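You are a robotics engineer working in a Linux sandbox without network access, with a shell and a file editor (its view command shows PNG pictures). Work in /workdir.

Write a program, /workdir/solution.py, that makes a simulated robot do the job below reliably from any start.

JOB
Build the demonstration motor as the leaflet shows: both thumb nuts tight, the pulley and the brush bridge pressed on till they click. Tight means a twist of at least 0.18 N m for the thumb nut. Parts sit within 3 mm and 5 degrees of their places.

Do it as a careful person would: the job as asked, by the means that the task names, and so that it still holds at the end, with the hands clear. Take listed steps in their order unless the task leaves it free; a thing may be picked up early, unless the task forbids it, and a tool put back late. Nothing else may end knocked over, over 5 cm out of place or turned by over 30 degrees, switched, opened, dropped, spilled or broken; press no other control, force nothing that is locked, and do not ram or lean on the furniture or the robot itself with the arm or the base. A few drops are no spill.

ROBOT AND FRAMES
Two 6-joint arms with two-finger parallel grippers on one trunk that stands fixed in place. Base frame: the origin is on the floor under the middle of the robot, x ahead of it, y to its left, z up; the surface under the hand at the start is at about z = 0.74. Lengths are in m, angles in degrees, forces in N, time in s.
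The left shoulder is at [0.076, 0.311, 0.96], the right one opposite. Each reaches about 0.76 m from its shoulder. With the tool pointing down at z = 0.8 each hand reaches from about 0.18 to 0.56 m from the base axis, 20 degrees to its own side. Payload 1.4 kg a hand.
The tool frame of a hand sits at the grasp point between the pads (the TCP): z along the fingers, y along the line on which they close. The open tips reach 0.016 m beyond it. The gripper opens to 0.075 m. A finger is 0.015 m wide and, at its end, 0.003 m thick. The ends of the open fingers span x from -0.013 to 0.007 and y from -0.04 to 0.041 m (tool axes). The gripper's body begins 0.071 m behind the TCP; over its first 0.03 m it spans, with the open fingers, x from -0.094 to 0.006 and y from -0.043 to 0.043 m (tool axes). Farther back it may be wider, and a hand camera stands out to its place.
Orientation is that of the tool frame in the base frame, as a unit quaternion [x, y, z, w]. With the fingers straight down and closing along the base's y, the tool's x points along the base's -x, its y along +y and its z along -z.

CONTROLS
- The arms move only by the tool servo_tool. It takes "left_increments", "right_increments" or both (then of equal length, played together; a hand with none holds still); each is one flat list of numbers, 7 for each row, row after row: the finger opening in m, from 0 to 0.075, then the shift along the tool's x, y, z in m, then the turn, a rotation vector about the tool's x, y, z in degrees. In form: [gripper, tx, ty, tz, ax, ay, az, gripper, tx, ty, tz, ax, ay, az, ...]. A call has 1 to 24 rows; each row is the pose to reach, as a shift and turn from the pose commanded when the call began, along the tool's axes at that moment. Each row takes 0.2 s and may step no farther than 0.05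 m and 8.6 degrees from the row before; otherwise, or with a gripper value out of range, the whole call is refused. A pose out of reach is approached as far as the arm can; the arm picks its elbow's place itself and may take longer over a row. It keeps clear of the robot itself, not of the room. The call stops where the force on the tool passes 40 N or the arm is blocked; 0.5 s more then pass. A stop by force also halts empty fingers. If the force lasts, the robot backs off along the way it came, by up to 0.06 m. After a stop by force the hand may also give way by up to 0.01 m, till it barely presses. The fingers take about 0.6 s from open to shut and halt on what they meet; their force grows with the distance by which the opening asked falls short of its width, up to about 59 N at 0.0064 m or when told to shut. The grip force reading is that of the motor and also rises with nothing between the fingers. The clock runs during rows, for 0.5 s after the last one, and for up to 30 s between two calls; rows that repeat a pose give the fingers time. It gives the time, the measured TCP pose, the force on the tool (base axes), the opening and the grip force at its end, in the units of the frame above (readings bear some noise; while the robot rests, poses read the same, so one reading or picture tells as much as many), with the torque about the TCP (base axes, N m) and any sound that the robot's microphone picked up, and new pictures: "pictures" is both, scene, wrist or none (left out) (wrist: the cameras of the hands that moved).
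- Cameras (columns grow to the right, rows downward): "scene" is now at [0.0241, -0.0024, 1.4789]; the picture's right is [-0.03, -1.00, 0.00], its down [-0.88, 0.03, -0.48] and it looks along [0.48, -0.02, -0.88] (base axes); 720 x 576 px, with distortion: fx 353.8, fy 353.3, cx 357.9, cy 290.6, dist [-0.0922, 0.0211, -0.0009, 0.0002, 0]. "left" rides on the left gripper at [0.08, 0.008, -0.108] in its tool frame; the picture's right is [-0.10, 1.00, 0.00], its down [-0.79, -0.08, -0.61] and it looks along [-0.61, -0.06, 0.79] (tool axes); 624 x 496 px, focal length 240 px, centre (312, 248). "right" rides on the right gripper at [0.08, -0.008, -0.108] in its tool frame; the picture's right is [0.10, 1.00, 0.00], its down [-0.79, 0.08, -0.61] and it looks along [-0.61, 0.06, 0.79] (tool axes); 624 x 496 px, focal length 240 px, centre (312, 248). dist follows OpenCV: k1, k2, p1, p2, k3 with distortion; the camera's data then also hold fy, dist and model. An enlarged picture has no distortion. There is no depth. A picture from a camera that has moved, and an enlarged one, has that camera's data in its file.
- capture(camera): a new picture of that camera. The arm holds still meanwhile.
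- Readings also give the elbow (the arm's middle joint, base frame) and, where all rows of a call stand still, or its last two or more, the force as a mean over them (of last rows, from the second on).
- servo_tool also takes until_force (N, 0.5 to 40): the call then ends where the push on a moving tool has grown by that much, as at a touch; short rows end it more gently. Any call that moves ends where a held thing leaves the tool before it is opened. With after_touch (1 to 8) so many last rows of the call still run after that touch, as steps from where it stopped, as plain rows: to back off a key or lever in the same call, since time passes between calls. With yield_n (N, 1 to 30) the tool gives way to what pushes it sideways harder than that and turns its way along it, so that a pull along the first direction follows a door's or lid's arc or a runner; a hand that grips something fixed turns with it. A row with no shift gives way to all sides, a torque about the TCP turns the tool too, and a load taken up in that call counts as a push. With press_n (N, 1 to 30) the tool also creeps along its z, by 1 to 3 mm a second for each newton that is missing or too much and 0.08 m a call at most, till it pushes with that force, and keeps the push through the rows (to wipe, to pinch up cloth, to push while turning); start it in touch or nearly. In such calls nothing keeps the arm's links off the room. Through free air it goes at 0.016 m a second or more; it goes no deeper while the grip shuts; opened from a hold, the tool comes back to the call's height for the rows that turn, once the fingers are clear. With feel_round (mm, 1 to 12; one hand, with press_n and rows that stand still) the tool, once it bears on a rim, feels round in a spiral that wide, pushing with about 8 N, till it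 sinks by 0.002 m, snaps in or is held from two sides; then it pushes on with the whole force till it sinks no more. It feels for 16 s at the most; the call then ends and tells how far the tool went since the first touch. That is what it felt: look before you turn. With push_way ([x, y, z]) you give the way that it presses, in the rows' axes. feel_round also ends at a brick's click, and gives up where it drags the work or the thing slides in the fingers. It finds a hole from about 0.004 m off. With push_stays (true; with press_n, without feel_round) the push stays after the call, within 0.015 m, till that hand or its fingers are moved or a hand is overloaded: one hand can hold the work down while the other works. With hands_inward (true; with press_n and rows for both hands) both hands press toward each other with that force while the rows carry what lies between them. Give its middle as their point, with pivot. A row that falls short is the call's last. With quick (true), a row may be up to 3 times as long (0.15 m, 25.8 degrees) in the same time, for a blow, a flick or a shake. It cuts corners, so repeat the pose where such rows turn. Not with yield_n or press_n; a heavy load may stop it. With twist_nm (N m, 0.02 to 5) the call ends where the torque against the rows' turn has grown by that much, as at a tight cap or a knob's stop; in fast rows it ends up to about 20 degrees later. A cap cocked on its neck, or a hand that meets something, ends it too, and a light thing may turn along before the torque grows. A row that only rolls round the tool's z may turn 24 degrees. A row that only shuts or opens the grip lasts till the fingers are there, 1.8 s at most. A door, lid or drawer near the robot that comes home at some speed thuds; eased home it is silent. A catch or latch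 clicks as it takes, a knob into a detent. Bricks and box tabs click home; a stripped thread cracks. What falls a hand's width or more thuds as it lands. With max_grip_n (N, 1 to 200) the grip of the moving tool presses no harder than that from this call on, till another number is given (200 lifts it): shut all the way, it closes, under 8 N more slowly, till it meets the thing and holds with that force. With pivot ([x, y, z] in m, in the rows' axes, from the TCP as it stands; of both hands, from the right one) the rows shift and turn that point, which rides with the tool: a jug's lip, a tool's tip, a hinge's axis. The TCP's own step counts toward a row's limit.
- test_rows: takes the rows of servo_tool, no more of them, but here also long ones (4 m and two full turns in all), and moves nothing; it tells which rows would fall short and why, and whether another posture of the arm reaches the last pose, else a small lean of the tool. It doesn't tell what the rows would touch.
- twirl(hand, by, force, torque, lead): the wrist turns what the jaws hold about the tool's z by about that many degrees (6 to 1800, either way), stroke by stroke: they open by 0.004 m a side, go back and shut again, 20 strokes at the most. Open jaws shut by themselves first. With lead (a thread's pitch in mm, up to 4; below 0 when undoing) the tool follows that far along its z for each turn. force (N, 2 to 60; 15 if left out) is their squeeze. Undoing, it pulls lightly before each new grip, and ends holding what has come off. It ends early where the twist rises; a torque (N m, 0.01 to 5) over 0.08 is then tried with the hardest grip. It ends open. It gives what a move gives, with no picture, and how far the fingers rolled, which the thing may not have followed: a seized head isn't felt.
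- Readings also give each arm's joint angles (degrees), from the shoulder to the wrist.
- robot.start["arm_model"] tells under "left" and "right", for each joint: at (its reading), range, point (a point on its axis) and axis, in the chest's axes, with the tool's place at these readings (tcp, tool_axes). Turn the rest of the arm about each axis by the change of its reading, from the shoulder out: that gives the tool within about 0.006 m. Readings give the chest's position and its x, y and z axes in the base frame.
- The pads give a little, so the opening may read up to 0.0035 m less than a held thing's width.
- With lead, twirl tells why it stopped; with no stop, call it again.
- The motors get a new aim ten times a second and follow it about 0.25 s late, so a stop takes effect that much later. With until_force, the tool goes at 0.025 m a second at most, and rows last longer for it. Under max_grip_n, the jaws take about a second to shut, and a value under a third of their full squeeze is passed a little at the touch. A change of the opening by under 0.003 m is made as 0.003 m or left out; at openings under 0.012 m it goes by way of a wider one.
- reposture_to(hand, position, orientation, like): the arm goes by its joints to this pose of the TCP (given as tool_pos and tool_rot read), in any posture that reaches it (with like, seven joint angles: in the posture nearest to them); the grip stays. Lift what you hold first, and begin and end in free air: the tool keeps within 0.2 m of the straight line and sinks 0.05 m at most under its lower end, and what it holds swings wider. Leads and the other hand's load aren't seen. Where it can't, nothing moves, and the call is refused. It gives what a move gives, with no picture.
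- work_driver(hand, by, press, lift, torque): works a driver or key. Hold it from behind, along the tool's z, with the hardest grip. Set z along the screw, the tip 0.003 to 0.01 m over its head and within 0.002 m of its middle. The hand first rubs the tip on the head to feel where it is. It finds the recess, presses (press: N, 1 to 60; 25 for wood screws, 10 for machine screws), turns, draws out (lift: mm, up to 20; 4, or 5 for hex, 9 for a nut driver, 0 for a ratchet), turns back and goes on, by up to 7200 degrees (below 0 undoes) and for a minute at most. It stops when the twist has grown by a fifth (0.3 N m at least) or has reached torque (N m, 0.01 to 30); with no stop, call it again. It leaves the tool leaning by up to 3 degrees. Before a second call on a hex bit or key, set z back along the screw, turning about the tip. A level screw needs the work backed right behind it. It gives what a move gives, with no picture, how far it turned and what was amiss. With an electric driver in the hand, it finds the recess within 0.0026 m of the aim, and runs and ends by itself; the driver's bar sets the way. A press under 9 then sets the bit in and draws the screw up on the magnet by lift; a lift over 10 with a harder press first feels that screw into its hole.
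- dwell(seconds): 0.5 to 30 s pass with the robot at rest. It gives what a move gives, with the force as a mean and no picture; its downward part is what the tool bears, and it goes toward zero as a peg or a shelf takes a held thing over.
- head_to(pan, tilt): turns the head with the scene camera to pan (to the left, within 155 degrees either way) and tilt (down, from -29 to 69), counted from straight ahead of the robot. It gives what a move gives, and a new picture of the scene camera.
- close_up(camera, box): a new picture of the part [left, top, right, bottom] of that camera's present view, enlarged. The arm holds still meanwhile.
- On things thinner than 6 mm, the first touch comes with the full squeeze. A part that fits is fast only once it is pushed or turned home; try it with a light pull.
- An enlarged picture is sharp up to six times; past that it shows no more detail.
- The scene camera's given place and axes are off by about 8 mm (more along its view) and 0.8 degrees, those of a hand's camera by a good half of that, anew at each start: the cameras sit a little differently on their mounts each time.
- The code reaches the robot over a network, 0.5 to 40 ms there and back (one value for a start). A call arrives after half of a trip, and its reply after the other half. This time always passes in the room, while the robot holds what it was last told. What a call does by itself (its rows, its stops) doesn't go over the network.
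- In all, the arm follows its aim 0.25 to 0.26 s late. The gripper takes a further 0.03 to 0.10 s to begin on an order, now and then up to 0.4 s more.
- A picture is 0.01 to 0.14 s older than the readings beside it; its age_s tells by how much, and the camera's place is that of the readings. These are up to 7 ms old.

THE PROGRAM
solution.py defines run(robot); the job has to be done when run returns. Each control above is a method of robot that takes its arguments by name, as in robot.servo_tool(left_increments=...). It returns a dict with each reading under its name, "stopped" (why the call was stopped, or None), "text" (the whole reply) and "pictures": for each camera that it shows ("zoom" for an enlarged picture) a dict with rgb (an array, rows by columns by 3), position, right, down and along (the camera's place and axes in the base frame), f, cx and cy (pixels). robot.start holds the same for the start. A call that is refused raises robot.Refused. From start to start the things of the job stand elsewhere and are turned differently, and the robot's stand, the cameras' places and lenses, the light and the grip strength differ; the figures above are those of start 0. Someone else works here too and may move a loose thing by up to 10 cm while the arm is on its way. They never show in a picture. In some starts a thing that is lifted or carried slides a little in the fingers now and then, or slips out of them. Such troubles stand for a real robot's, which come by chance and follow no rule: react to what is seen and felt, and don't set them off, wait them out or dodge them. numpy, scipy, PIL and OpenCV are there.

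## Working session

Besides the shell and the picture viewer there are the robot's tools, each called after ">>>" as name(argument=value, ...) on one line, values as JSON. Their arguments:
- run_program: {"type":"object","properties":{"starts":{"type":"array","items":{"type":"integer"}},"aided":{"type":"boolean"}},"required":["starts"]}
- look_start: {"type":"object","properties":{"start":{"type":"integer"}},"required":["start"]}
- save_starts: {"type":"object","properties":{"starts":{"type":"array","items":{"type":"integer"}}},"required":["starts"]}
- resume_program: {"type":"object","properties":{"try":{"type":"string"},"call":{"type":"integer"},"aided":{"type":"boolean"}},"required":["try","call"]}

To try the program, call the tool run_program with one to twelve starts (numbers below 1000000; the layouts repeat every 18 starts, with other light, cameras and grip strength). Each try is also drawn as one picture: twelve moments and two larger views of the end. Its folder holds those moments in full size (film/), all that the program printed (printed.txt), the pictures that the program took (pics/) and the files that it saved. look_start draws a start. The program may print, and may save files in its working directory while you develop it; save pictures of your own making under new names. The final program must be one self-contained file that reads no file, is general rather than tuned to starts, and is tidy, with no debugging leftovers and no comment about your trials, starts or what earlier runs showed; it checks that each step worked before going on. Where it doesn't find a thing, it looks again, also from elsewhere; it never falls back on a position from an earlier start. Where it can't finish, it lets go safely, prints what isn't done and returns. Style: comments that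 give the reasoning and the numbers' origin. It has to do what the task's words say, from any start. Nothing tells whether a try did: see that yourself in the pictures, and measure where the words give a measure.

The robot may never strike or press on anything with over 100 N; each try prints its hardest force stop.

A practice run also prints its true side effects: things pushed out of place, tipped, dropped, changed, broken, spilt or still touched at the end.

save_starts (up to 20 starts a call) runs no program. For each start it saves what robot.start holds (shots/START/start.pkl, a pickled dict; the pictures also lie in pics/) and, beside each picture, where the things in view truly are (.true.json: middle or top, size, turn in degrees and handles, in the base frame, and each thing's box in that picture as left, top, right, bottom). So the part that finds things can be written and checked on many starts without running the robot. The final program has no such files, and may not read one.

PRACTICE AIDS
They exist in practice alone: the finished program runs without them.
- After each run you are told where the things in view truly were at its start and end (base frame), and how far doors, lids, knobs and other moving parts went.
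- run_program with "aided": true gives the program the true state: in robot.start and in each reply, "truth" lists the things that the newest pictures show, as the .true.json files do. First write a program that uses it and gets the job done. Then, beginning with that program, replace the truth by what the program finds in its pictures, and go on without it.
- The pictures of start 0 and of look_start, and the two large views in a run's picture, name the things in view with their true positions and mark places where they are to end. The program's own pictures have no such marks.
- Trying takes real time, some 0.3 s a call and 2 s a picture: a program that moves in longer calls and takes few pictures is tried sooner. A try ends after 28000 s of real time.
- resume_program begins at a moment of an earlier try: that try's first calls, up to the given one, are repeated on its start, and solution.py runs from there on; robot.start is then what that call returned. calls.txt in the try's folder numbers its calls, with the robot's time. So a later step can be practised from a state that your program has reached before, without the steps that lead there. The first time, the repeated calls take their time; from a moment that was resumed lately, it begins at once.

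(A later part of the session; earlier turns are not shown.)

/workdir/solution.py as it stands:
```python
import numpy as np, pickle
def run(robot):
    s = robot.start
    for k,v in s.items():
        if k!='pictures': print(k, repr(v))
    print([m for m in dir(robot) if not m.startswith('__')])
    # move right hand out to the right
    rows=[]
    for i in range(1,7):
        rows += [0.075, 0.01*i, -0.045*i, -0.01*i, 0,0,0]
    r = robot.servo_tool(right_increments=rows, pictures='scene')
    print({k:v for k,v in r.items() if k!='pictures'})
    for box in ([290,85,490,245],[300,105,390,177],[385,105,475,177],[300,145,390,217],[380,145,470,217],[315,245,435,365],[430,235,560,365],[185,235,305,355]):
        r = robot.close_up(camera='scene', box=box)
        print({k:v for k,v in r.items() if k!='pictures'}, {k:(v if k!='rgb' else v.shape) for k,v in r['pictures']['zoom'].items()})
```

View /tmp/m0.png

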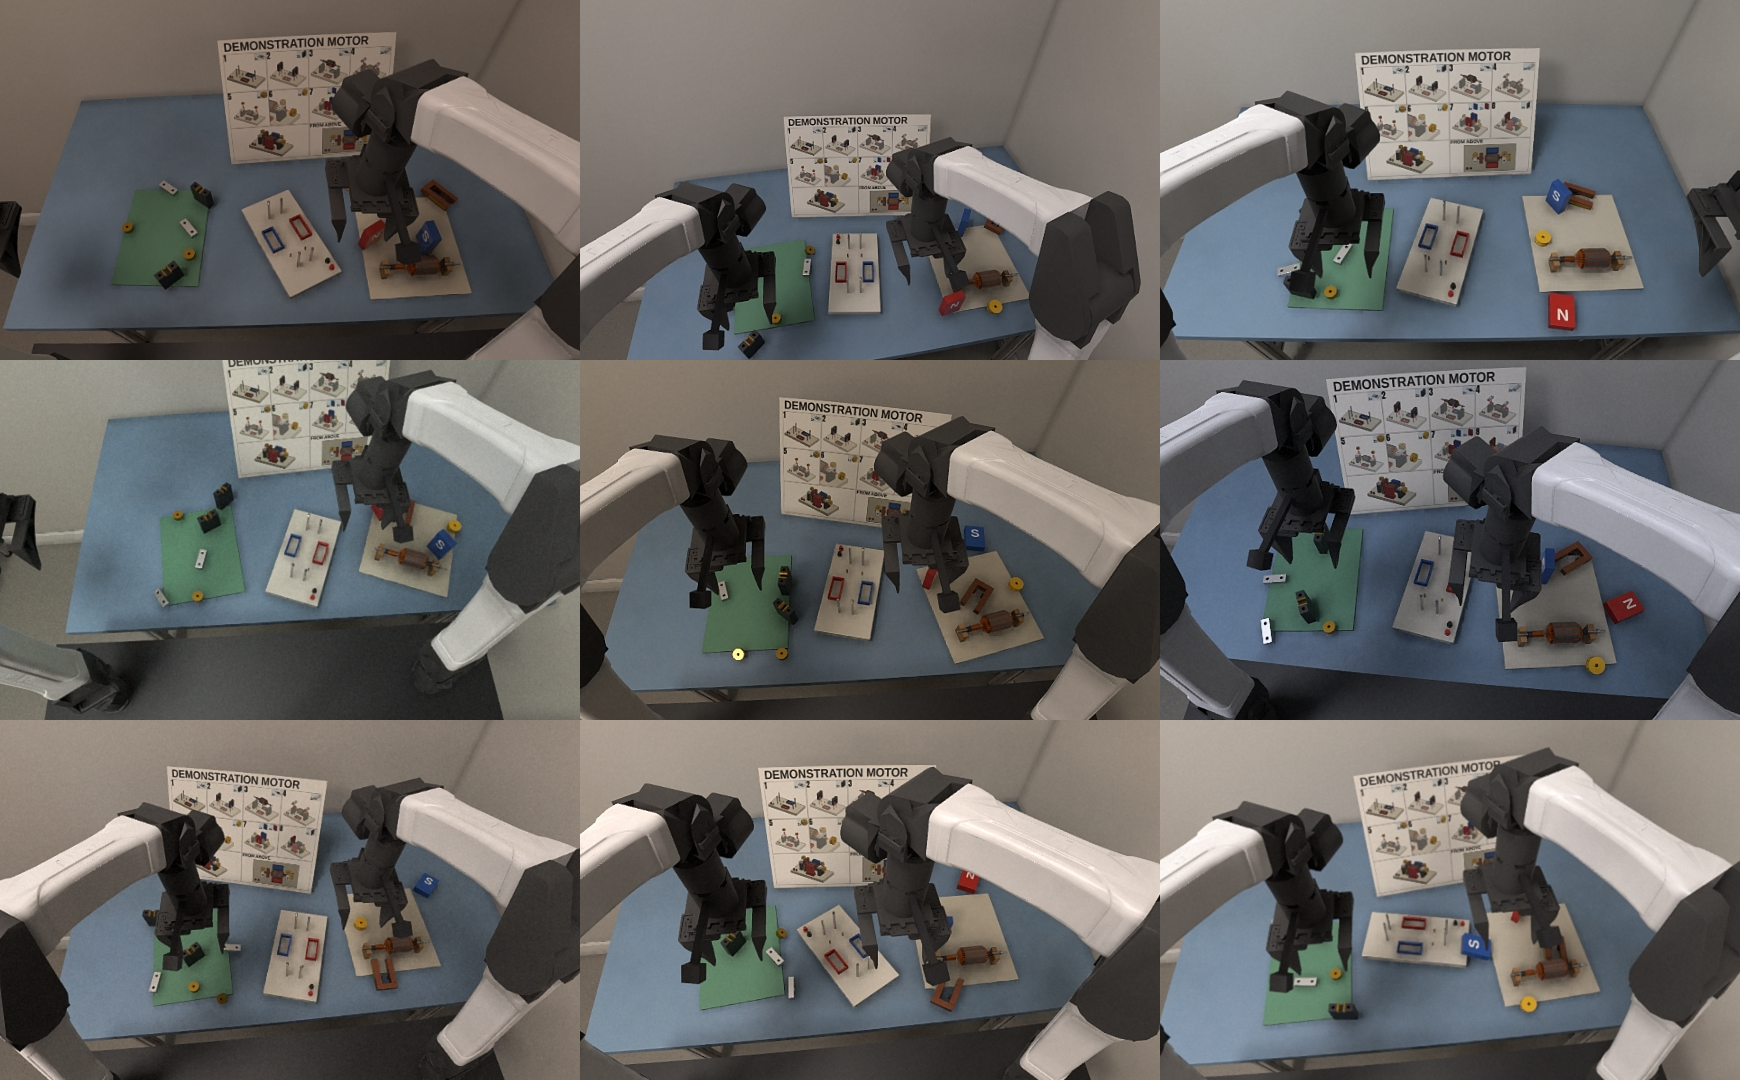

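View /tmp/m1.png

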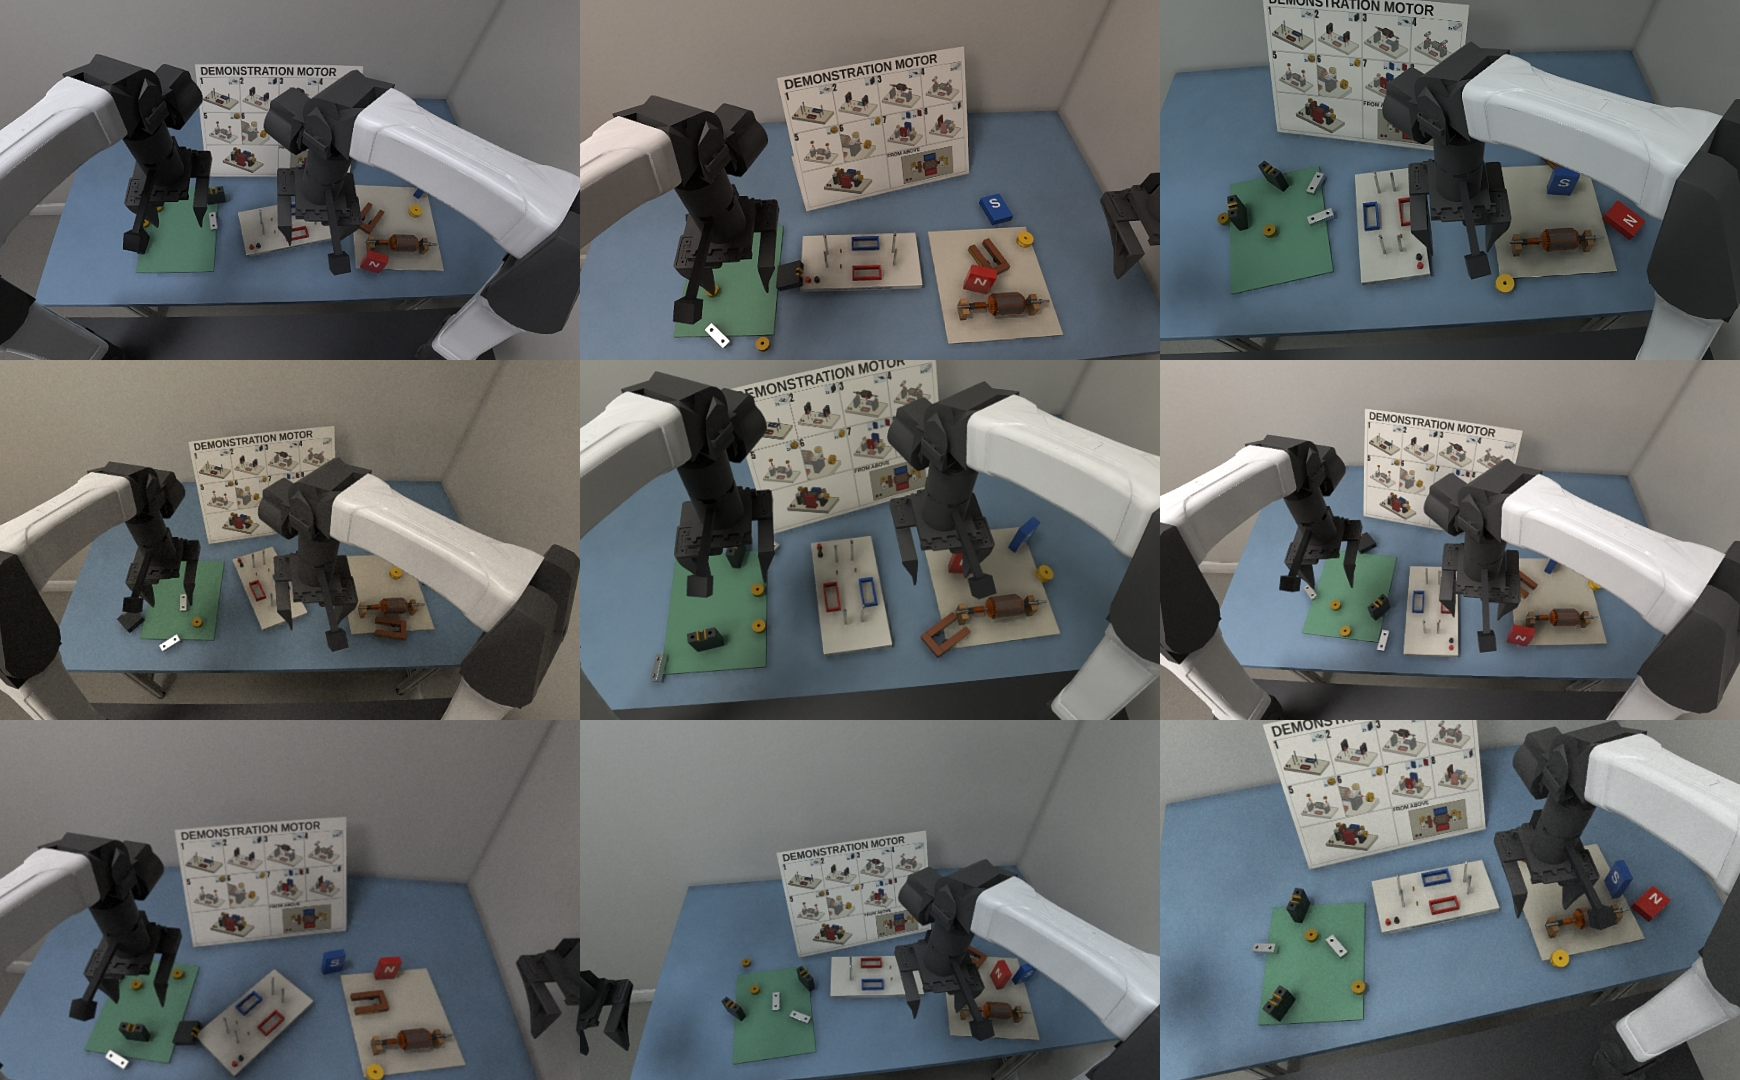

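```bash
cd /workdir; python3 - <<'EOF'
import pickle, numpy as np
from scipy.spatial.transform import Rotation as Rot
np.set_printoptions(precision=4, suppress=True, linewidth=150)
def fk_all(m,q):
    T=np.eye(4); out=[]
    for i in range(7):
        if i==2: continue
        a=np.array(m['axis'][i]); a=a/np.linalg.norm(a); p=np.array(m['point'][i])
        out.append((T[:3,:3]@p+T[:3,3],T[:3,:3]@a))
        R=Rot.from_rotvec(a*np.radians(q[i]-m['at'][i])).as_matrix()
        M=np.eye(4); M[:3,:3]=R; M[:3,3]=p-R@p
        T=T@M
    E=np.eye(4); E[:3,:3]=np.array(m['tool_axes']).T; E[:3,3]=m['tcp']
    return T@E,out
for s in (0,1,7):
    st=pickle.load(open(f'shots/{s}/start.pkl','rb'))
    for h in ('left','right'):
        m=st['arm_model'][h]
        T,o=fk_all(m,[0,0,0,90,90,90,0])
        print(s,h); print(np.array([np.r_[p,a] for p,a in o])); print(T[:3])
for s in range(18):
    st=pickle.load(open(f'shots/{s}/start.pkl','rb'))
    print(s,[(c,st['pictures'][c]['f'],st['pictures'][c]['cx'],st['pictures'][c]['cy'],st['pictures'][c]['rgb'].shape[:2],st['pictures'][c].get('dist')) for c in ('scene','left','right')])
    if s<4:
      for h in ('left','right'):
        R=Rot.from_quat(st[h+'_tool_rot']).as_matrix(); p=st['pictures'][h]
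        print('   ',h,R.T@(p['position']-st[h+'_tool_pos']),R.T@p['right'],R.T@p['along'])
EOF
```

```text
0 left
[[ 0.06    0.3    -0.0409  0.      0.     -1.    ]
 [ 0.08    0.3    -0.      0.0001  1.      0.    ]
 [ 0.08    0.3     0.264   0.0001  1.      0.    ]
 [ 0.325   0.2999  0.324   0.0001  1.     -0.    ]
 [ 0.3645  0.3     0.25    1.     -0.      0.    ]
 [ 0.325   0.3     0.2147  0.     -0.0001  1.    ]]
[[-1.      0.0001 -0.      0.281 ]
 [ 0.      1.      0.0001  0.3   ]
 [ 0.0001  0.0001 -1.      0.0837]]
0 right
[[ 0.06   -0.3    -0.0409  0.      0.      1.    ]
 [ 0.08   -0.3     0.     -0.0001  1.      0.    ]
 [ 0.08   -0.3     0.264  -0.0001  1.      0.    ]
 [ 0.325  -0.3     0.324  -0.0001  1.     -0.    ]
 [ 0.3645 -0.2999  0.25   -1.     -0.0001 -0.    ]
 [ 0.325  -0.3     0.2147  0.      0.0001 -1.    ]]
[[-1.     -0.0001  0.      0.281 ]
 [-0.0001  1.      0.0001 -0.3   ]
 [-0.      0.0001 -1.      0.0837]]
1 left
[[ 0.06    0.3    -0.0409  0.      0.     -1.    ]
 [ 0.08    0.3    -0.      0.0001  1.      0.    ]
 [ 0.08    0.3     0.264   0.0001  1.     -0.    ]
 [ 0.325   0.3     0.324   0.0001  1.      0.    ]
 [ 0.3645  0.2999  0.25    1.     -0.0001  0.0001]
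 [ 0.325   0.3     0.2147 -0.0001 -0.      1.    ]]
[[-1.      0.0001  0.0001  0.281 ]
 [ 0.      1.      0.      0.3   ]
 [-0.      0.     -1.      0.0837]]
1 right
[[ 0.06   -0.3    -0.0409  0.      0.      1.    ]
 [ 0.08   -0.3     0.      0.0001  1.      0.    ]
 [ 0.08   -0.3     0.264   0.0001  1.     -0.    ]
 [ 0.325  -0.3     0.324   0.0001  1.     -0.    ]
 [ 0.3645 -0.3     0.2501 -1.      0.0001 -0.0001]
 [ 0.325  -0.3     0.2147  0.      0.0001 -1.    ]]
[[-1.      0.0001  0.      0.281 ]
 [ 0.      1.0001  0.0001 -0.3   ]
 [-0.      0.0001 -1.      0.0837]]
7 left
[[ 0.06    0.3    -0.0409  0.      0.     -1.    ]
 [ 0.08    0.3     0.      0.0001  1.      0.    ]
 [ 0.08    0.3     0.264   0.0001  1.     -0.    ]
 [ 0.325   0.3     0.324   0.0001  1.     -0.    ]
 [ 0.3645  0.3     0.25    1.     -0.     -0.    ]
 [ 0.325   0.3     0.2147  0.      0.      1.    ]]
[[-1.      0.0001 -0.      0.281 ]
 [ 0.0001  1.     -0.      0.3   ]
 [-0.0001 -0.     -1.      0.0837]]
7 right
[[ 0.06   -0.3    -0.0409  0.      0.      1.    ]
 [ 0.08   -0.2999  0.      0.      1.      0.    ]
 [ 0.08   -0.2999  0.264   0.      1.     -0.    ]
 [ 0.325  -0.3     0.324   0.      1.     -0.    ]
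 [ 0.3645 -0.3     0.2499 -1.      0.      0.0001]
 [ 0.325  -0.3     0.2147 -0.0002  0.0001 -1.    ]]
[[-1.     -0.     -0.0002  0.281 ]
 [-0.0001  1.      0.0001 -0.3   ]
 [ 0.0001  0.0001 -1.      0.0837]]
0 [('scene', 353.8, 357.9, 290.6, (576, 720), array([-0.0922,  0.0211, -0.0009,  0.0002,  0.    ])), ('left', 239.7, 312.0, 248.0, (496, 624), None), ('right', 239.7, 312.0, 248.0, (496, 624), None)]
    left [ 0.0794  0.008  -0.1086] [-0.0982  0.9951 -0.0014] [-0.6105 -0.0591  0.7898]
    right [ 0.0794 -0.0085 -0.1086] [ 0.0972  0.9952 -0.0015] [-0.6094  0.0607  0.7906]
1 [('scene', 328.0, 357.9, 290.6, (576, 720), array([-0.0922,  0.0211, -0.0009,  0.0002,  0.    ])), ('left', 239.7, 312.0, 248.0, (496, 624), None), ('right', 239.7, 312.0, 248.0, (496, 624), None)]
    left [ 0.08    0.0073 -0.1087] [-0.099   0.995  -0.0013] [-0.6098 -0.0596  0.7904]
    right [ 0.0803 -0.0082 -0.1086] [ 0.0965  0.9954 -0.0016] [-0.6091  0.0603  0.7908]
2 [('scene', 383.2, 357.9, 290.6, (576, 720), array([-0.0922,  0.0211, -0.0009,  0.0002,  0.    ])), ('left', 239.7, 312.0, 248.0, (496, 624), None), ('right', 239.7, 312.0, 248.0, (496, 624), None)]
    left [ 0.0801  0.0084 -0.1088] [-0.0951  0.9954  0.0009] [-0.6088 -0.0589  0.7911]
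    right [ 0.0794 -0.007  -0.109 ] [0.0999 0.9951 0.0006] [-0.6096  0.0607  0.7904]
3 [('scene', 321.7, 357.9, 290.6, (576, 720), array([-0.0922,  0.0211, -0.0009,  0.0002,  0.    ])), ('left', 239.7, 312.0, 248.0, (496, 624), None), ('right', 239.7, 312.0, 248.0, (496, 624), None)]
    left [ 0.0803  0.0078 -0.1085] [-0.0978  0.9953  0.0012] [-0.6092 -0.0607  0.7907]
    right [ 0.0805 -0.0072 -0.1086] [0.0967 0.9954 0.0016] [-0.6085  0.0579  0.7915]
4 [('scene', 340.8, 357.9, 290.6, (576, 720), array([-0.0922,  0.0211, -0.0009,  0.0002,  0.    ])), ('left', 239.7, 312.0, 248.0, (496, 624), None), ('right', 239.7, 312.0, 248.0, (496, 624), None)]
5 [('scene', 377.7, 357.9, 290.6, (576, 720), array([-0.0922,  0.0211, -0.0009,  0.0002,  0.    ])), ('left', 239.7, 312.0, 248.0, (496, 624), None), ('right', 239.7, 312.0, 248.0, (496, 624), None)]
6 [('scene', 317.0, 357.9, 290.6, (576, 720), array([-0.0922,  0.0211, -0.0009,  0.0002,  0.    ])), ('left', 239.7, 312.0, 248.0, (496, 624), None), ('right', 239.7, 312.0, 248.0, (496, 624), None)]
7 [('scene', 337.0, 357.9, 290.6, (576, 720), array([-0.0922,  0.0211, -0.0009,  0.0002,  0.    ])), ('left', 239.7, 312.0, 248.0, (496, 624), None), ('right', 239.7, 312.0, 248.0, (496, 624), None)]
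8 [('scene', 356.9, 357.9, 290.6, (576, 720), array([-0.0922,  0.0211, -0.0009,  0.0002,  0.    ])), ('left', 239.7, 312.0, 248.0, (496, 624), None), ('right', 239.7, 312.0, 248.0, (496, 624), None)]
9 [('scene', 311.7, 357.9, 290.6, (576, 720), array([-0.0922,  0.0211, -0.0009,  0.0002,  0.    ])), ('left', 239.7, 312.0, 248.0, (496, 624), None), ('right', 239.7, 312.0, 248.0, (496, 624), None)]
10 [('scene', 391.0, 357.9, 290.6, (576, 720), array([-0.0922,  0.0211, -0.0009,  0.0002,  0.    ])), ('left', 239.7, 312.0, 248.0, (496, 624), None), ('right', 239.7, 312.0, 248.0, (496, 624), None)]
11 [('scene', 412.7, 357.9, 290.6, (576, 720), array([-0.0922,  0.0211, -0.0009,  0.0002,  0.    ])), ('left', 239.7, 312.0, 248.0, (496, 624), None), ('right', 239.7, 312.0, 248.0, (496, 624), None)]
12 [('scene', 308.0, 357.9, 290.6, (576, 720), array([-0.0922,  0.0211, -0.0009,  0.0002,  0.    ])), ('left', 239.7, 312.0, 248.0, (496, 624), None), ('right', 239.7, 312.0, 248.0, (496, 624), None)]
13 [('scene', 409.6, 357.9, 290.6, (576, 720), array([-0.0922,  0.0211, -0.0009,  0.0002,  0.    ])), ('left', 239.7, 312.0, 248.0, (496, 624), None), ('right', 239.7, 312.0, 248.0, (496, 624), None)]
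14 [('scene', 318.2, 357.9, 290.6, (576, 720), array([-0.0922,  0.0211, -0.0009,  0.0002,  0.    ])), ('left', 239.7, 312.0, 248.0, (496, 624), None), ('right', 239.7, 312.0, 248.0, (496, 624), None)]
15 [('scene', 353.6, 357.9, 290.6, (576, 720), array([-0.0922,  0.0211, -0.0009,  0.0002,  0.    ])), ('left', 239.7, 312.0, 248.0, (496, 624), None), ('right', 239.7, 312.0, 248.0, (496, 624), None)]
16 [('scene', 325.8, 357.9, 290.6, (576, 720), array([-0.0922,  0.0211, -0.0009,  0.0002,  0.    ])), ('left', 239.7, 312.0, 248.0, (496, 624), None), ('right', 239.7, 312.0, 248.0, (496, 624), None)]
17 [('scene', 410.2, 357.9, 290.6, (576, 720), array([-0.0922,  0.0211, -0.0009,  0.0002,  0.    ])), ('left', 239.7, 312.0, 248.0, (496, 624), None), ('right', 239.7, 312.0, 248.0, (496, 624), None)]
```

```bash
mkdir -p /workdir/src /workdir/exp; cd /workdir; cat > src/a_kin.py <<'EOF'
import math

import cv2
import numpy as np
from scipy.spatial.transform import Rotation

MM = 0.001
UP = np.array([0.0, 0.0, 1.0])


# ---------------------------------------------------------------- poses

def pose(p=(0, 0, 0), R=None):
    T = np.eye(4)
    T[:3, 3] = p
    if R is not None:
        T[:3, :3] = R
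    return T


def rot(axis, deg):
    c, s = math.cos(math.radians(deg)), math.sin(math.radians(deg))
    i, j = {'x': (1, 2), 'y': (2, 0), 'z': (0, 1)}[axis]
    T = np.eye(4)
    T[i, i], T[i, j], T[j, i], T[j, j] = c, -s, s, c
    return T


def inv(T):
    return pose(-T[:3, :3].T @ T[:3, 3], T[:3, :3].T)


def apply(T, P):
    return np.asarray(P) @ T[:3, :3].T + T[:3, 3]


def rotvec(R):
    return Rotation.from_matrix(R[:3, :3]).as_rotvec()


def turn(v):
    return cv2.Rodrigues(np.asarray(v, float))[0]


def unit(v):
    return np.asarray(v, float) / np.linalg.norm(v)


def wrap(deg, period=360.0):
    return (deg + period / 2) % period - period / 2


def gap(A, B):
    """Distance (m) and angle (degrees) between two poses."""
    c = (np.sum(A[:3, :3] * B[:3, :3]) - 1) / 2
    return float(np.linalg.norm(A[:3, 3] - B[:3, 3])), math.degrees(math.acos(min(1.0, max(-1.0, c))))


def blend(A, B, t):
    return pose(A[:3, 3] + t * (B[:3, 3] - A[:3, 3]), A[:3, :3] @ turn(t * rotvec(A[:3, :3].T @ B[:3, :3])))


def shifted(T, d):
    return pose(T[:3, 3] + d, T[:3, :3])


def yaw_of(T):
    return math.degrees(math.atan2(T[1, 0], T[0, 0]))


DOWN = rot('y', 180)        # fingers straight down, closing along the base's y


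# ---------------------------------------------------------------- kinematics
# Link lengths are those of robot.start["arm_model"] at a square posture. Joint angles are
# kept in the right arm's signs; the left arm reads joints 1, 5 and 6 the other way round.

SHOULDER_Z, SHOULDER_R, UPPER_ARM, WRIST = 0.96, 0.02, 0.264, 0.074
FOREARM, FOREARM_BEND = math.hypot(0.245, 0.06), math.degrees(math.atan2(0.06, 0.245))
TCP_FROM_WRIST = np.array([0.044, 0.0, 0.1663])
Q_LOW = np.array([-148.0, -88, 2, -88, 2, -118])
Q_HIGH = np.array([148.0, 118, 175, 88, 178, 118])
SIDE = {'left': 1, 'right': -1}


def joints_read(hand, reading):
    q = np.delete(np.array(reading[hand + '_joint angles'], float), 2)
    return q if hand == 'right' else np.array([-q[0], q[1], q[2], q[3], 180 - q[4], -q[5]])


def links(hand, q):
    """Frames at the shoulder, the elbow, the wrist's pitch joint, its middle and the TCP."""
    shoulder = pose((0.06, 0.3 * SIDE[hand], SHOULDER_Z)) @ rot('z', q[0]) @ pose((SHOULDER_R, 0, 0)) @ rot('y', q[1])
    elbow = shoulder @ pose((0, 0, UPPER_ARM)) @ rot('y', q[2] - 90)
    pitch = elbow @ pose((0.245, 0, 0.06)) @ rot('y', q[3] - 90)
    wrist = pitch @ pose((0, 0, -WRIST)) @ rot('x', 90 - q[4])
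    return shoulder, elbow, pitch, wrist, wrist @ rot('z', -q[5]) @ DOWN @ pose(TCP_FROM_WRIST)


def fk(hand, q):
    return links(hand, q)[-1]


def ik(hand, T):
    """Elbow-up joint angles for a TCP pose, or None where the arm is too short."""
    w = T[:3, 3] - T[:3, :3] @ TCP_FROM_WRIST - (0.06, 0.3 * SIDE[hand], SHOULDER_Z)
    q1 = math.atan2(w[1], w[0])
    out, side = np.array([math.cos(q1), math.sin(q1), 0]), np.array([-math.sin(q1), math.cos(q1), 0])
    z = T[:3, 2]
    pitch = math.atan2(-z[2], z @ out)
    r = math.hypot(w[0], w[1]) - SHOULDER_R - WRIST * math.cos(pitch)
    h = w[2] + WRIST * math.sin(pitch)
    c = (r * r + h * h - UPPER_ARM ** 2 - FOREARM ** 2) / (2 * UPPER_ARM * FOREARM)
    if abs(c) > 1:
        return None
    bend = math.acos(c)
    q2 = math.degrees(math.atan2(r, h) - math.atan2(FOREARM * math.sin(bend), UPPER_ARM + FOREARM * c))
    q3 = math.degrees(bend) + FOREARM_BEND
    q4 = wrap(math.degrees(pitch) + 90 - q2 - q3)
    q5 = 90 - math.degrees(math.asin(max(-1.0, min(1.0, z @ side))))
    x0 = -math.sin(pitch) * out - math.cos(pitch) * UP
    q6 = math.degrees(math.atan2(np.cross(x0, T[:3, 0]) @ z, x0 @ T[:3, 0]))
    return np.array([math.degrees(q1), q2, q3, q4, q5, q6])


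def slack(q):
    """Degrees left to the nearest joint limit; a nearly straight elbow counts as one."""
    if q is None:
        return -90.0
    return float(min(np.min(q - Q_LOW), np.min(Q_HIGH - q), q[2] - FOREARM_BEND - 12))
EOF
cat > exp/t_kin.py <<'EOF'
exec(open('/workdir/src/a_kin.py').read())
import pickle
np.set_printoptions(precision=3, suppress=True, linewidth=150)
for s in range(6):
    st=pickle.load(open(f'/workdir/shots/{s}/start.pkl','rb'))
    for h in SIDE:
        q=joints_read(h,st); T=pose(st[h+'_tool_pos'],Rotation.from_quat(st[h+'_tool_rot']).as_matrix())
        print(gap(fk(h,q),T), ik(h,T)-q)
rng=np.random.default_rng(0); e=0
for i in range(1000):
    q=rng.uniform([-60,0,30,-80,10,-110],[60,60,130,80,170,110])
    q2=ik('left',fk('left',q))
    if np.abs(q2-q).max()>1e-4: e+=1
print(e)
EOF
python3 exp/t_kin.py
cat > exp/e1.py <<'EOF'
import time, os, pickle
def tool(r,h): return pose(r[h+'_tool_pos'],Rotation.from_quat(r[h+'_tool_rot']).as_matrix())
def rows(T0,Ts,g):
    out=[]
    for T in Ts:
        D=inv(T0)@T; out+=[g,*D[:3,3],*np.degrees(rotvec(D))]
    return [float(v) for v in out]
def run(robot):
    t0=time.time(); print(os.getcwd(), os.cpu_count(), time.time())
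    r=robot.start; kw={}
    for h in SIDE:
        q0=joints_read(h,r); q1=np.array([60*SIDE[h],5,95,80,90,0.])
        kw[h+'_increments']=rows(fk(h,q0),[fk(h,q0+(q1-q0)*min(1,i/18)) for i in range(1,21)],0.075)
    r=robot.servo_tool(**kw); print(r['text'], time.time()-t0)
    r=robot.head_to(pan=0,tilt=60); print(time.time()-t0)
    pics=[r['pictures']['scene']]; p=pics[0]
    truth=r.get('truth')
    def px(P):
        d=np.array(P)-p['position']; z=d@p['along']; x=d@p['right']/z; y=d@p['down']/z
        k=1+p['dist'][0]*(x*x+y*y)
        return p['cx']+p['f']*x*k, p['cy']+p['f']*y*k
    for y in (0.3,0.0,-0.35):
        u,v=px((0.43,y,0.76)); w=p['f']*0.3
        r=robot.close_up(camera='scene',box=[int(u-w),int(v-w*0.8),int(u+w),int(v+w*0.8)])
        pics.append(r['pictures']['zoom']); print(r['text'],time.time()-t0)
    print(time.time())
EOF
cat src/a_kin.py exp/e1.py > solution.py
```

```text
(0.00018438537760146896, 0.14619955374216173) [-0.026  0.1   -0.072  0.115 -0.027 -0.053]
(0.0001392784305252567, 0.0991957305461679) [ 0.064  0.016 -0.018 -0.011  0.094  0.036]
(0.00024938336674085486, 0.06542252287350897) [-0.009  0.068 -0.081  0.034 -0.056  0.019]
(0.00019363082668925094, 0.13565009744822557) [-0.022 -0.093  0.067 -0.062  0.02   0.079]
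(0.0003779534968765882, 0.14358458871714444) [-0.067  0.031 -0.09   0.077 -0.001  0.075]
(0.0003716356106394732, 0.13696793883443362) [-0.015  0.047 -0.     0.086  0.013  0.014]
(0.0003215945116286657, 0.09214088361618963) [-0.033  0.011 -0.069  0.025 -0.046  0.04 ]
(0.0004845639642000849, 0.1438021415388774) [-0.017 -0.075 -0.02  -0.036 -0.056 -0.033]
(0.00013426762779461586, 0.0564178448237089) [-0.018  0.07  -0.074  0.058  0.004 -0.004]
(0.00022228743176280614, 0.0789296235649933) [-0.019 -0.012 -0.031  0.01   0.005  0.053]
(0.00028311001067339613, 0.14777256228962557) [-0.067  0.032 -0.009 -0.049 -0.063  0.064]
(0.00022116144748956823, 0.10146145864342312) [-0.067  0.019  0.022 -0.006 -0.077 -0.012]
0
```

>>> run_program(starts=[0,1,2,3])

```text
start 0: the program ran to its end; ended at 6 s after 5 calls; force stops 0; side effects: none; picture: runs/003_start0/film.png
truly, at the start (base frame, m): motor base middle [0.413, -0.038, 0.785], turned 25.0 degrees; bearing post middle [0.325, 0.225, 0.773], turned 40.0 degrees; bearing bar middle [0.572, 0.262, 0.752], turned 141.0 degrees; bearing post middle [0.532, 0.169, 0.773], turned 141.0 degrees; bearing bar middle [0.453, 0.199, 0.752], turned -51.0 degrees; armature middle [0.327, -0.321, 0.776], turned 1.0 degrees; red magnet middle [0.403, -0.223, 0.781], turned -59.0 degrees; blue magnet middle [0.392, -0.351, 0.781], turned 8.0 degrees; thumb nut middle [0.457, 0.347, 0.753], turned 64.0 degrees; thumb nut middle [0.381, 0.19, 0.753], turned -25.0 degrees; pulley middle [0.566, -0.208, 0.747], turned 11.0 degrees; brush bridge middle [0.528, -0.424, 0.752], turned -51.0 degrees; armature board middle [0.397, -0.32, 0.759], turned -89.0 degrees; bearing board middle [0.443, 0.26, 0.743], turned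 -93.0 degrees
truly, at the end (base frame, m): motor base middle [0.413, -0.038, 0.785], turned 25.0 degrees; bearing post middle [0.325, 0.225, 0.773], turned 40.0 degrees; bearing bar middle [0.572, 0.262, 0.752], turned 141.0 degrees; bearing post middle [0.532, 0.169, 0.773], turned 141.0 degrees; bearing bar middle [0.453, 0.199, 0.752], turned -51.0 degrees; armature middle [0.327, -0.321, 0.776], turned 1.0 degrees; red magnet middle [0.403, -0.223, 0.781], turned -59.0 degrees; blue magnet middle [0.392, -0.351, 0.781], turned 8.0 degrees; thumb nut middle [0.457, 0.347, 0.753], turned 64.0 degrees; thumb nut middle [0.381, 0.19, 0.753], turned -25.0 degrees; pulley middle [0.566, -0.208, 0.747], turned 11.0 degrees; brush bridge middle [0.528, -0.424, 0.752], turned -51.0 degrees; armature board middle [0.397, -0.32, 0.759], turned -89.0 degrees; bearing board middle [0.443, 0.26, 0.743], turned -93.0 degrees
/workdir/runs/003_start0 2 1798223017.3320258
time_s: 4.6
left_tool_pos: [0.1837, 0.5161, 0.9967]
left_tool_rot: [-0.496, 0.868, 0.003, -0.004]
left_ft_force: [-0.2, -0.7, 0.4]
left_mean force: [-0.42, -0.76, -1.25]
left_torque: [0.03, 0.0, 0.0]
left_grip_width: 0.0749
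left_finger_force: 0.0
left_joint angles: [-59.8, 4.7, 0.0, 95.8, 79.6, 90.5, -0.4]
left_elbow: [0.0812, 0.336, 1.223]
right_tool_pos: [0.1867, -0.5176, 0.9978]
right_tool_rot: [0.502, 0.865, -0.003, -0.002]
right_ft_force: [0.1, 1.0, -0.1]
right_mean force: [-0.09, 0.2, -0.08]
right_torque: [0.0, 0.02, -0.01]
right_grip_width: 0.0749
right_finger_force: 0.1
right_joint angles: [-59.6, 5.2, 0.0, 95.1, 79.7, 90.4, 0.6]
right_elbow: [0.0819, -0.338, 1.2228]
left joints allow a turn about the tool's z of: [120.0, -120.0]
right joints allow a turn about the tool's z of: [120.0, -120.0]
chest position: [-0.0001, 0.0001, 0.9602]
chest axes: [[1.0, 0.0, 0.0], [0.0, 1.0, 0.0], [0.0, 0.0, 1.0]]
head pan, tilt: [-1.9, 61.3] 4.568047523498535
7.112762689590454
3.23 times; it has an f, cx and cy of its own 8.35766053199768
3.35 times; it has an f, cx and cy of its own 9.57867956161499
3.20 times; it has an f, cx and cy of its own 10.690221309661865
1798223028.022222

start 1: the program ran to its end; ended at 6 s after 5 calls; force stops 0; side effects: none; picture: runs/003_start1/film.png
truly, at the start (base frame, m): motor base middle [0.511, -0.082, 0.785], turned 171.0 degrees; bearing post middle [0.34, 0.186, 0.767], turned -136.0 degrees; bearing bar middle [0.541, 0.046, 0.752], turned 80.0 degrees; bearing post middle [0.468, 0.277, 0.749], turned 105.0 degrees; bearing bar middle [0.572, 0.163, 0.752], turned 87.0 degrees; armature middle [0.41, -0.41, 0.776], turned 0.0 degrees; red magnet middle [0.358, -0.297, 0.781], turned 101.0 degrees; blue magnet middle [0.602, -0.42, 0.781], turned 148.0 degrees; thumb nut middle [0.6, 0.035, 0.75], turned 35.0 degrees; thumb nut middle [0.401, 0.132, 0.753], turned 76.0 degrees; pulley middle [0.342, -0.413, 0.752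], turned -28.0 degrees; brush bridge middle [0.609, -0.538, 0.752], turned -82.0 degrees; bearing board middle [0.515, 0.142, 0.743], turned -88.0 degrees; armature board middle [0.48, -0.41, 0.759], turned -90.0 degrees
truly, at the end (base frame, m): motor base middle [0.511, -0.082, 0.785], turned 171.0 degrees; bearing post middle [0.34, 0.186, 0.767], turned -136.0 degrees; bearing bar middle [0.541, 0.046, 0.752], turned 80.0 degrees; bearing post middle [0.468, 0.277, 0.749], turned 105.0 degrees; bearing bar middle [0.572, 0.163, 0.752], turned 87.0 degrees; armature middle [0.41, -0.41, 0.776], turned 0.0 degrees; red magnet middle [0.358, -0.297, 0.781], turned 101.0 degrees; blue magnet middle [0.602, -0.42, 0.781], turned 148.0 degrees; thumb nut middle [0.6, 0.035, 0.75], turned 35.0 degrees; thumb nut middle [0.401, 0.132, 0.753], turned 76.0 degrees; pulley middle [0.342, -0.413, 0.752], turned -28.0 degrees; brush bridge middle [0.609, -0.538, 0.752], turned -82.0 degrees; armature board middle [0.48, -0.41, 0.759], turned -90.0 degrees
/workdir/runs/003_start1 2 1798223016.804359
time_s: 4.6
left_tool_pos: [0.1871, 0.5204, 0.9983]
left_tool_rot: [-0.502, 0.865, 0.003, 0.002]
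left_ft_force: [1.2, 0.8, 0.5]
left_mean force: [0.82, 1.09, 0.52]
left_torque: [0.01, 0.01, 0.05]
left_grip_width: 0.075
left_finger_force: 0.1
left_joint angles: [-59.9, 5.5, 0.0, 94.6, 79.6, 90.2, 0.2]
left_elbow: [0.083, 0.339, 1.2231]
right_tool_pos: [0.1871, -0.5196, 0.9972]
right_tool_rot: [0.501, 0.866, -0.001, -0.002]
right_ft_force: [0.8, -1.0, 0.7]
right_mean force: [0.67, -0.17, 0.23]
right_torque: [-0.02, 0.02, 0.0]
right_grip_width: 0.075
right_finger_force: 0.1
right_joint angles: [-59.9, 5.7, 0.0, 94.8, 79.6, 90.2, 0.3]
right_elbow: [0.0829, -0.3399, 1.2231]
left joints allow a turn about the tool's z of: [120.0, -120.0]
right joints allow a turn about the tool's z of: [120.0, -120.0]
chest position: [0.0001, 0.0002, 0.9599]
chest axes: [[1.0, 0.0, 0.0], [0.0, 1.0, 0.0], [0.0, 0.0, 1.0]]
head pan, tilt: [-9.0, 50.7] 4.441433668136597
7.000020980834961
3.47 times; it has an f, cx and cy of its own 8.162142992019653
3.60 times; it has an f, cx and cy of its own 9.414552450180054
3.46 times; it has an f, cx and cy of its own 10.614367246627808
1798223027.4187052

start 2: the program ran to its end; ended at 6 s after 5 calls; force stops 0; side effects: none; picture: runs/003_start2/film.png
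truly, at the start (base frame, m): motor base middle [0.473, -0.017, 0.785], turned -17.0 degrees; bearing post middle [0.56, 0.284, 0.773], turned 58.0 degrees; bearing bar middle [0.458, 0.203, 0.752], turned -114.0 degrees; bearing post middle [0.366, 0.276, 0.773], turned -13.0 degrees; bearing bar middle [0.418, 0.316, 0.75], turned -171.0 degrees; armature middle [0.427, -0.334, 0.776], turned 1.0 degrees; red magnet middle [0.318, -0.256, 0.75], turned 81.0 degrees; blue magnet middle [0.592, -0.292, 0.781], turned -150.0 degrees; thumb nut middle [0.58, 0.208, 0.753], turned 152.0 degrees; thumb nut middle [0.363, 0.216, 0.753], turned -155.0 degrees; pulley middle [0.494, -0.245, 0.753], turned -179.0 degrees; brush bridge middle [0.618, -0.352, 0.754], turned 27.0 degrees; bearing board middle [0.461, 0.202, 0.743], turned -92.0 degrees; armature board middle [0.497, -0.334, 0.759], turned -89.0 degrees
truly, at the end (base frame, m): motor base middle [0.473, -0.017, 0.785], turned -17.0 degrees; bearing post middle [0.56, 0.284, 0.773], turned 58.0 degrees; bearing bar middle [0.458, 0.203, 0.752], turned -114.0 degrees; bearing post middle [0.366, 0.276, 0.773], turned -13.0 degrees; bearing bar middle [0.418, 0.316, 0.75], turned -171.0 degrees; armature middle [0.427, -0.334, 0.776], turned 1.0 degrees; red magnet middle [0.318, -0.256, 0.75], turned 81.0 degrees; blue magnet middle [0.592, -0.292, 0.781], turned -150.0 degrees; thumb nut middle [0.58, 0.208, 0.753], turned 152.0 degrees; thumb nut middle [0.363, 0.216, 0.753], turned -155.0 degrees; pulley middle [0.494, -0.245, 0.753], turned -179.0 degrees; brush bridge middle [0.618, -0.352, 0.754], turned 27.0 degrees; armature board middle [0.497, -0.334, 0.759], turned -89.0 degrees
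/workdir/runs/003_start2 2 1798223016.2588573
time_s: 4.6
left_tool_pos: [0.1872, 0.5195, 0.9973]
left_tool_rot: [-0.5, 0.866, 0.001, -0.002]
left_ft_force: [0.8, 1.1, 0.4]
left_mean force: [0.34, 0.96, 0.04]
left_torque: [0.0, 0.0, 0.03]
left_grip_width: 0.0751
left_finger_force: 0.1
left_joint angles: [-59.8, 5.8, 0.0, 94.6, 79.8, 90.2, 0.2]
left_elbow: [0.0829, 0.34, 1.223]
right_tool_pos: [0.1871, -0.5171, 0.9985]
right_tool_rot: [0.496, 0.868, 0.001, -0.005]
right_ft_force: [-0.1, -0.5, 0.0]
right_mean force: [0.4, -1.09, 0.26]
right_torque: [0.0, 0.01, -0.01]
right_grip_width: 0.0751
right_finger_force: 0.1
right_joint angles: [-59.6, 5.6, 0.0, 94.6, 80.2, 90.2, 0.0]
right_elbow: [0.083, -0.339, 1.2229]
left joints allow a turn about the tool's z of: [120.0, -120.0]
right joints allow a turn about the tool's z of: [120.0, -120.0]
chest position: [-0.0, -0.0001, 0.9599]
chest axes: [[1.0, 0.0, 0.0], [0.0, 1.0, 0.0], [0.0, 0.0, 1.0]]
head pan, tilt: [0.1, 56.2] 4.420259237289429
6.867433786392212
2.98 times; it has an f, cx and cy of its own 8.121690034866333
3.08 times; it has an f, cx and cy of its own 9.381280660629272
2.96 times; it has an f, cx and cy of its own 10.530975103378296
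1798223026.7897441

start 3: the program ran to its end; ended at 6 s after 5 calls; force stops 0; side effects: none; picture: runs/003_start3/film.png
truly, at the start (base frame, m): motor base middle [0.386, -0.101, 0.785], turned -21.0 degrees; bearing post middle [0.49, 0.14, 0.773], turned 29.0 degrees; bearing bar middle [0.293, 0.257, 0.751], turned 126.0 degrees; bearing post middle [0.57, 0.103, 0.771], turned 50.0 degrees; bearing bar middle [0.391, 0.163, 0.752], turned 77.0 degrees; armature middle [0.351, -0.362, 0.776], turned -22.0 degrees; red magnet middle [0.509, -0.316, 0.781], turned 18.0 degrees; blue magnet middle [0.383, -0.447, 0.781], turned -150.0 degrees; thumb nut middle [0.289, 0.167, 0.753], turned -133.0 degrees; thumb nut middle [0.527, 0.23, 0.753], turned -128.0 degrees; pulley middle [0.451, -0.515, 0.753], turned -76.0 degrees; brush bridge middle [0.507, -0.383, 0.754], turned 51.0 degrees; armature board middle [0.416, -0.388, 0.759], turned -112.0 degrees; bearing board middle [0.416, 0.169, 0.743], turned -83.0 degrees; motor leaflet middle [0.766, -0.137, 0.873], turned -86.0 degrees
truly, at the end (base frame, m): motor base middle [0.386, -0.101, 0.785], turned -21.0 degrees; bearing post middle [0.49, 0.14, 0.773], turned 29.0 degrees; bearing bar middle [0.293, 0.257, 0.751], turned 126.0 degrees; bearing post middle [0.57, 0.103, 0.771], turned 50.0 degrees; bearing bar middle [0.391, 0.163, 0.752], turned 77.0 degrees; armature middle [0.351, -0.362, 0.776], turned -22.0 degrees; red magnet middle [0.509, -0.316, 0.781], turned 18.0 degrees; blue magnet middle [0.383, -0.447, 0.781], turned -150.0 degrees; thumb nut middle [0.289, 0.167, 0.753], turned -133.0 degrees; thumb nut middle [0.527, 0.23, 0.753], turned -128.0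 degrees; pulley middle [0.451, -0.515, 0.753], turned -76.0 degrees; brush bridge middle [0.507, -0.383, 0.754], turned 51.0 degrees; armature board middle [0.416, -0.388, 0.759], turned -112.0 degrees
/workdir/runs/003_start3 2 1798223017.0798008
time_s: 4.6
left_tool_pos: [0.1847, 0.5161, 0.9991]
left_tool_rot: [-0.495, 0.869, 0.002, -0.001]
left_ft_force: [-0.3, -0.8, 0.1]
left_mean force: [-0.7, -1.52, -0.78]
left_torque: [0.03, -0.01, -0.04]
left_grip_width: 0.0751
left_finger_force: 0.1
left_joint angles: [-59.7, 4.7, 0.0, 95.4, 79.9, 90.3, -0.5]
left_elbow: [0.081, 0.336, 1.223]
right_tool_pos: [0.1879, -0.5188, 0.997]
right_tool_rot: [0.499, 0.866, -0.002, -0.001]
right_ft_force: [-0.1, 0.2, 0.0]
right_mean force: [0.01, -0.66, 0.11]
right_torque: [-0.02, -0.02, -0.04]
right_grip_width: 0.0751
right_finger_force: 0.0
right_joint angles: [-59.6, 5.5, 0.0, 95.0, 79.5, 90.2, 0.3]
right_elbow: [0.0829, -0.3389, 1.2231]
left joints allow a turn about the tool's z of: [120.0, -120.0]
right joints allow a turn about the tool's z of: [120.0, -120.0]
chest position: [0.0001, -0.0001, 0.9599]
chest axes: [[1.0, 0.0, 0.0], [0.0, 1.0, 0.0], [0.0, 0.0, 1.0]]
head pan, tilt: [-3.4, 68.8] 4.268705606460571
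6.686146020889282
3.55 times; it has an f, cx and cy of its own 7.915589094161987
3.67 times; it has an f, cx and cy of its own 9.143197774887085
3.51 times; it has an f, cx and cy of its own 10.32325267791748
1798223027.403043
```

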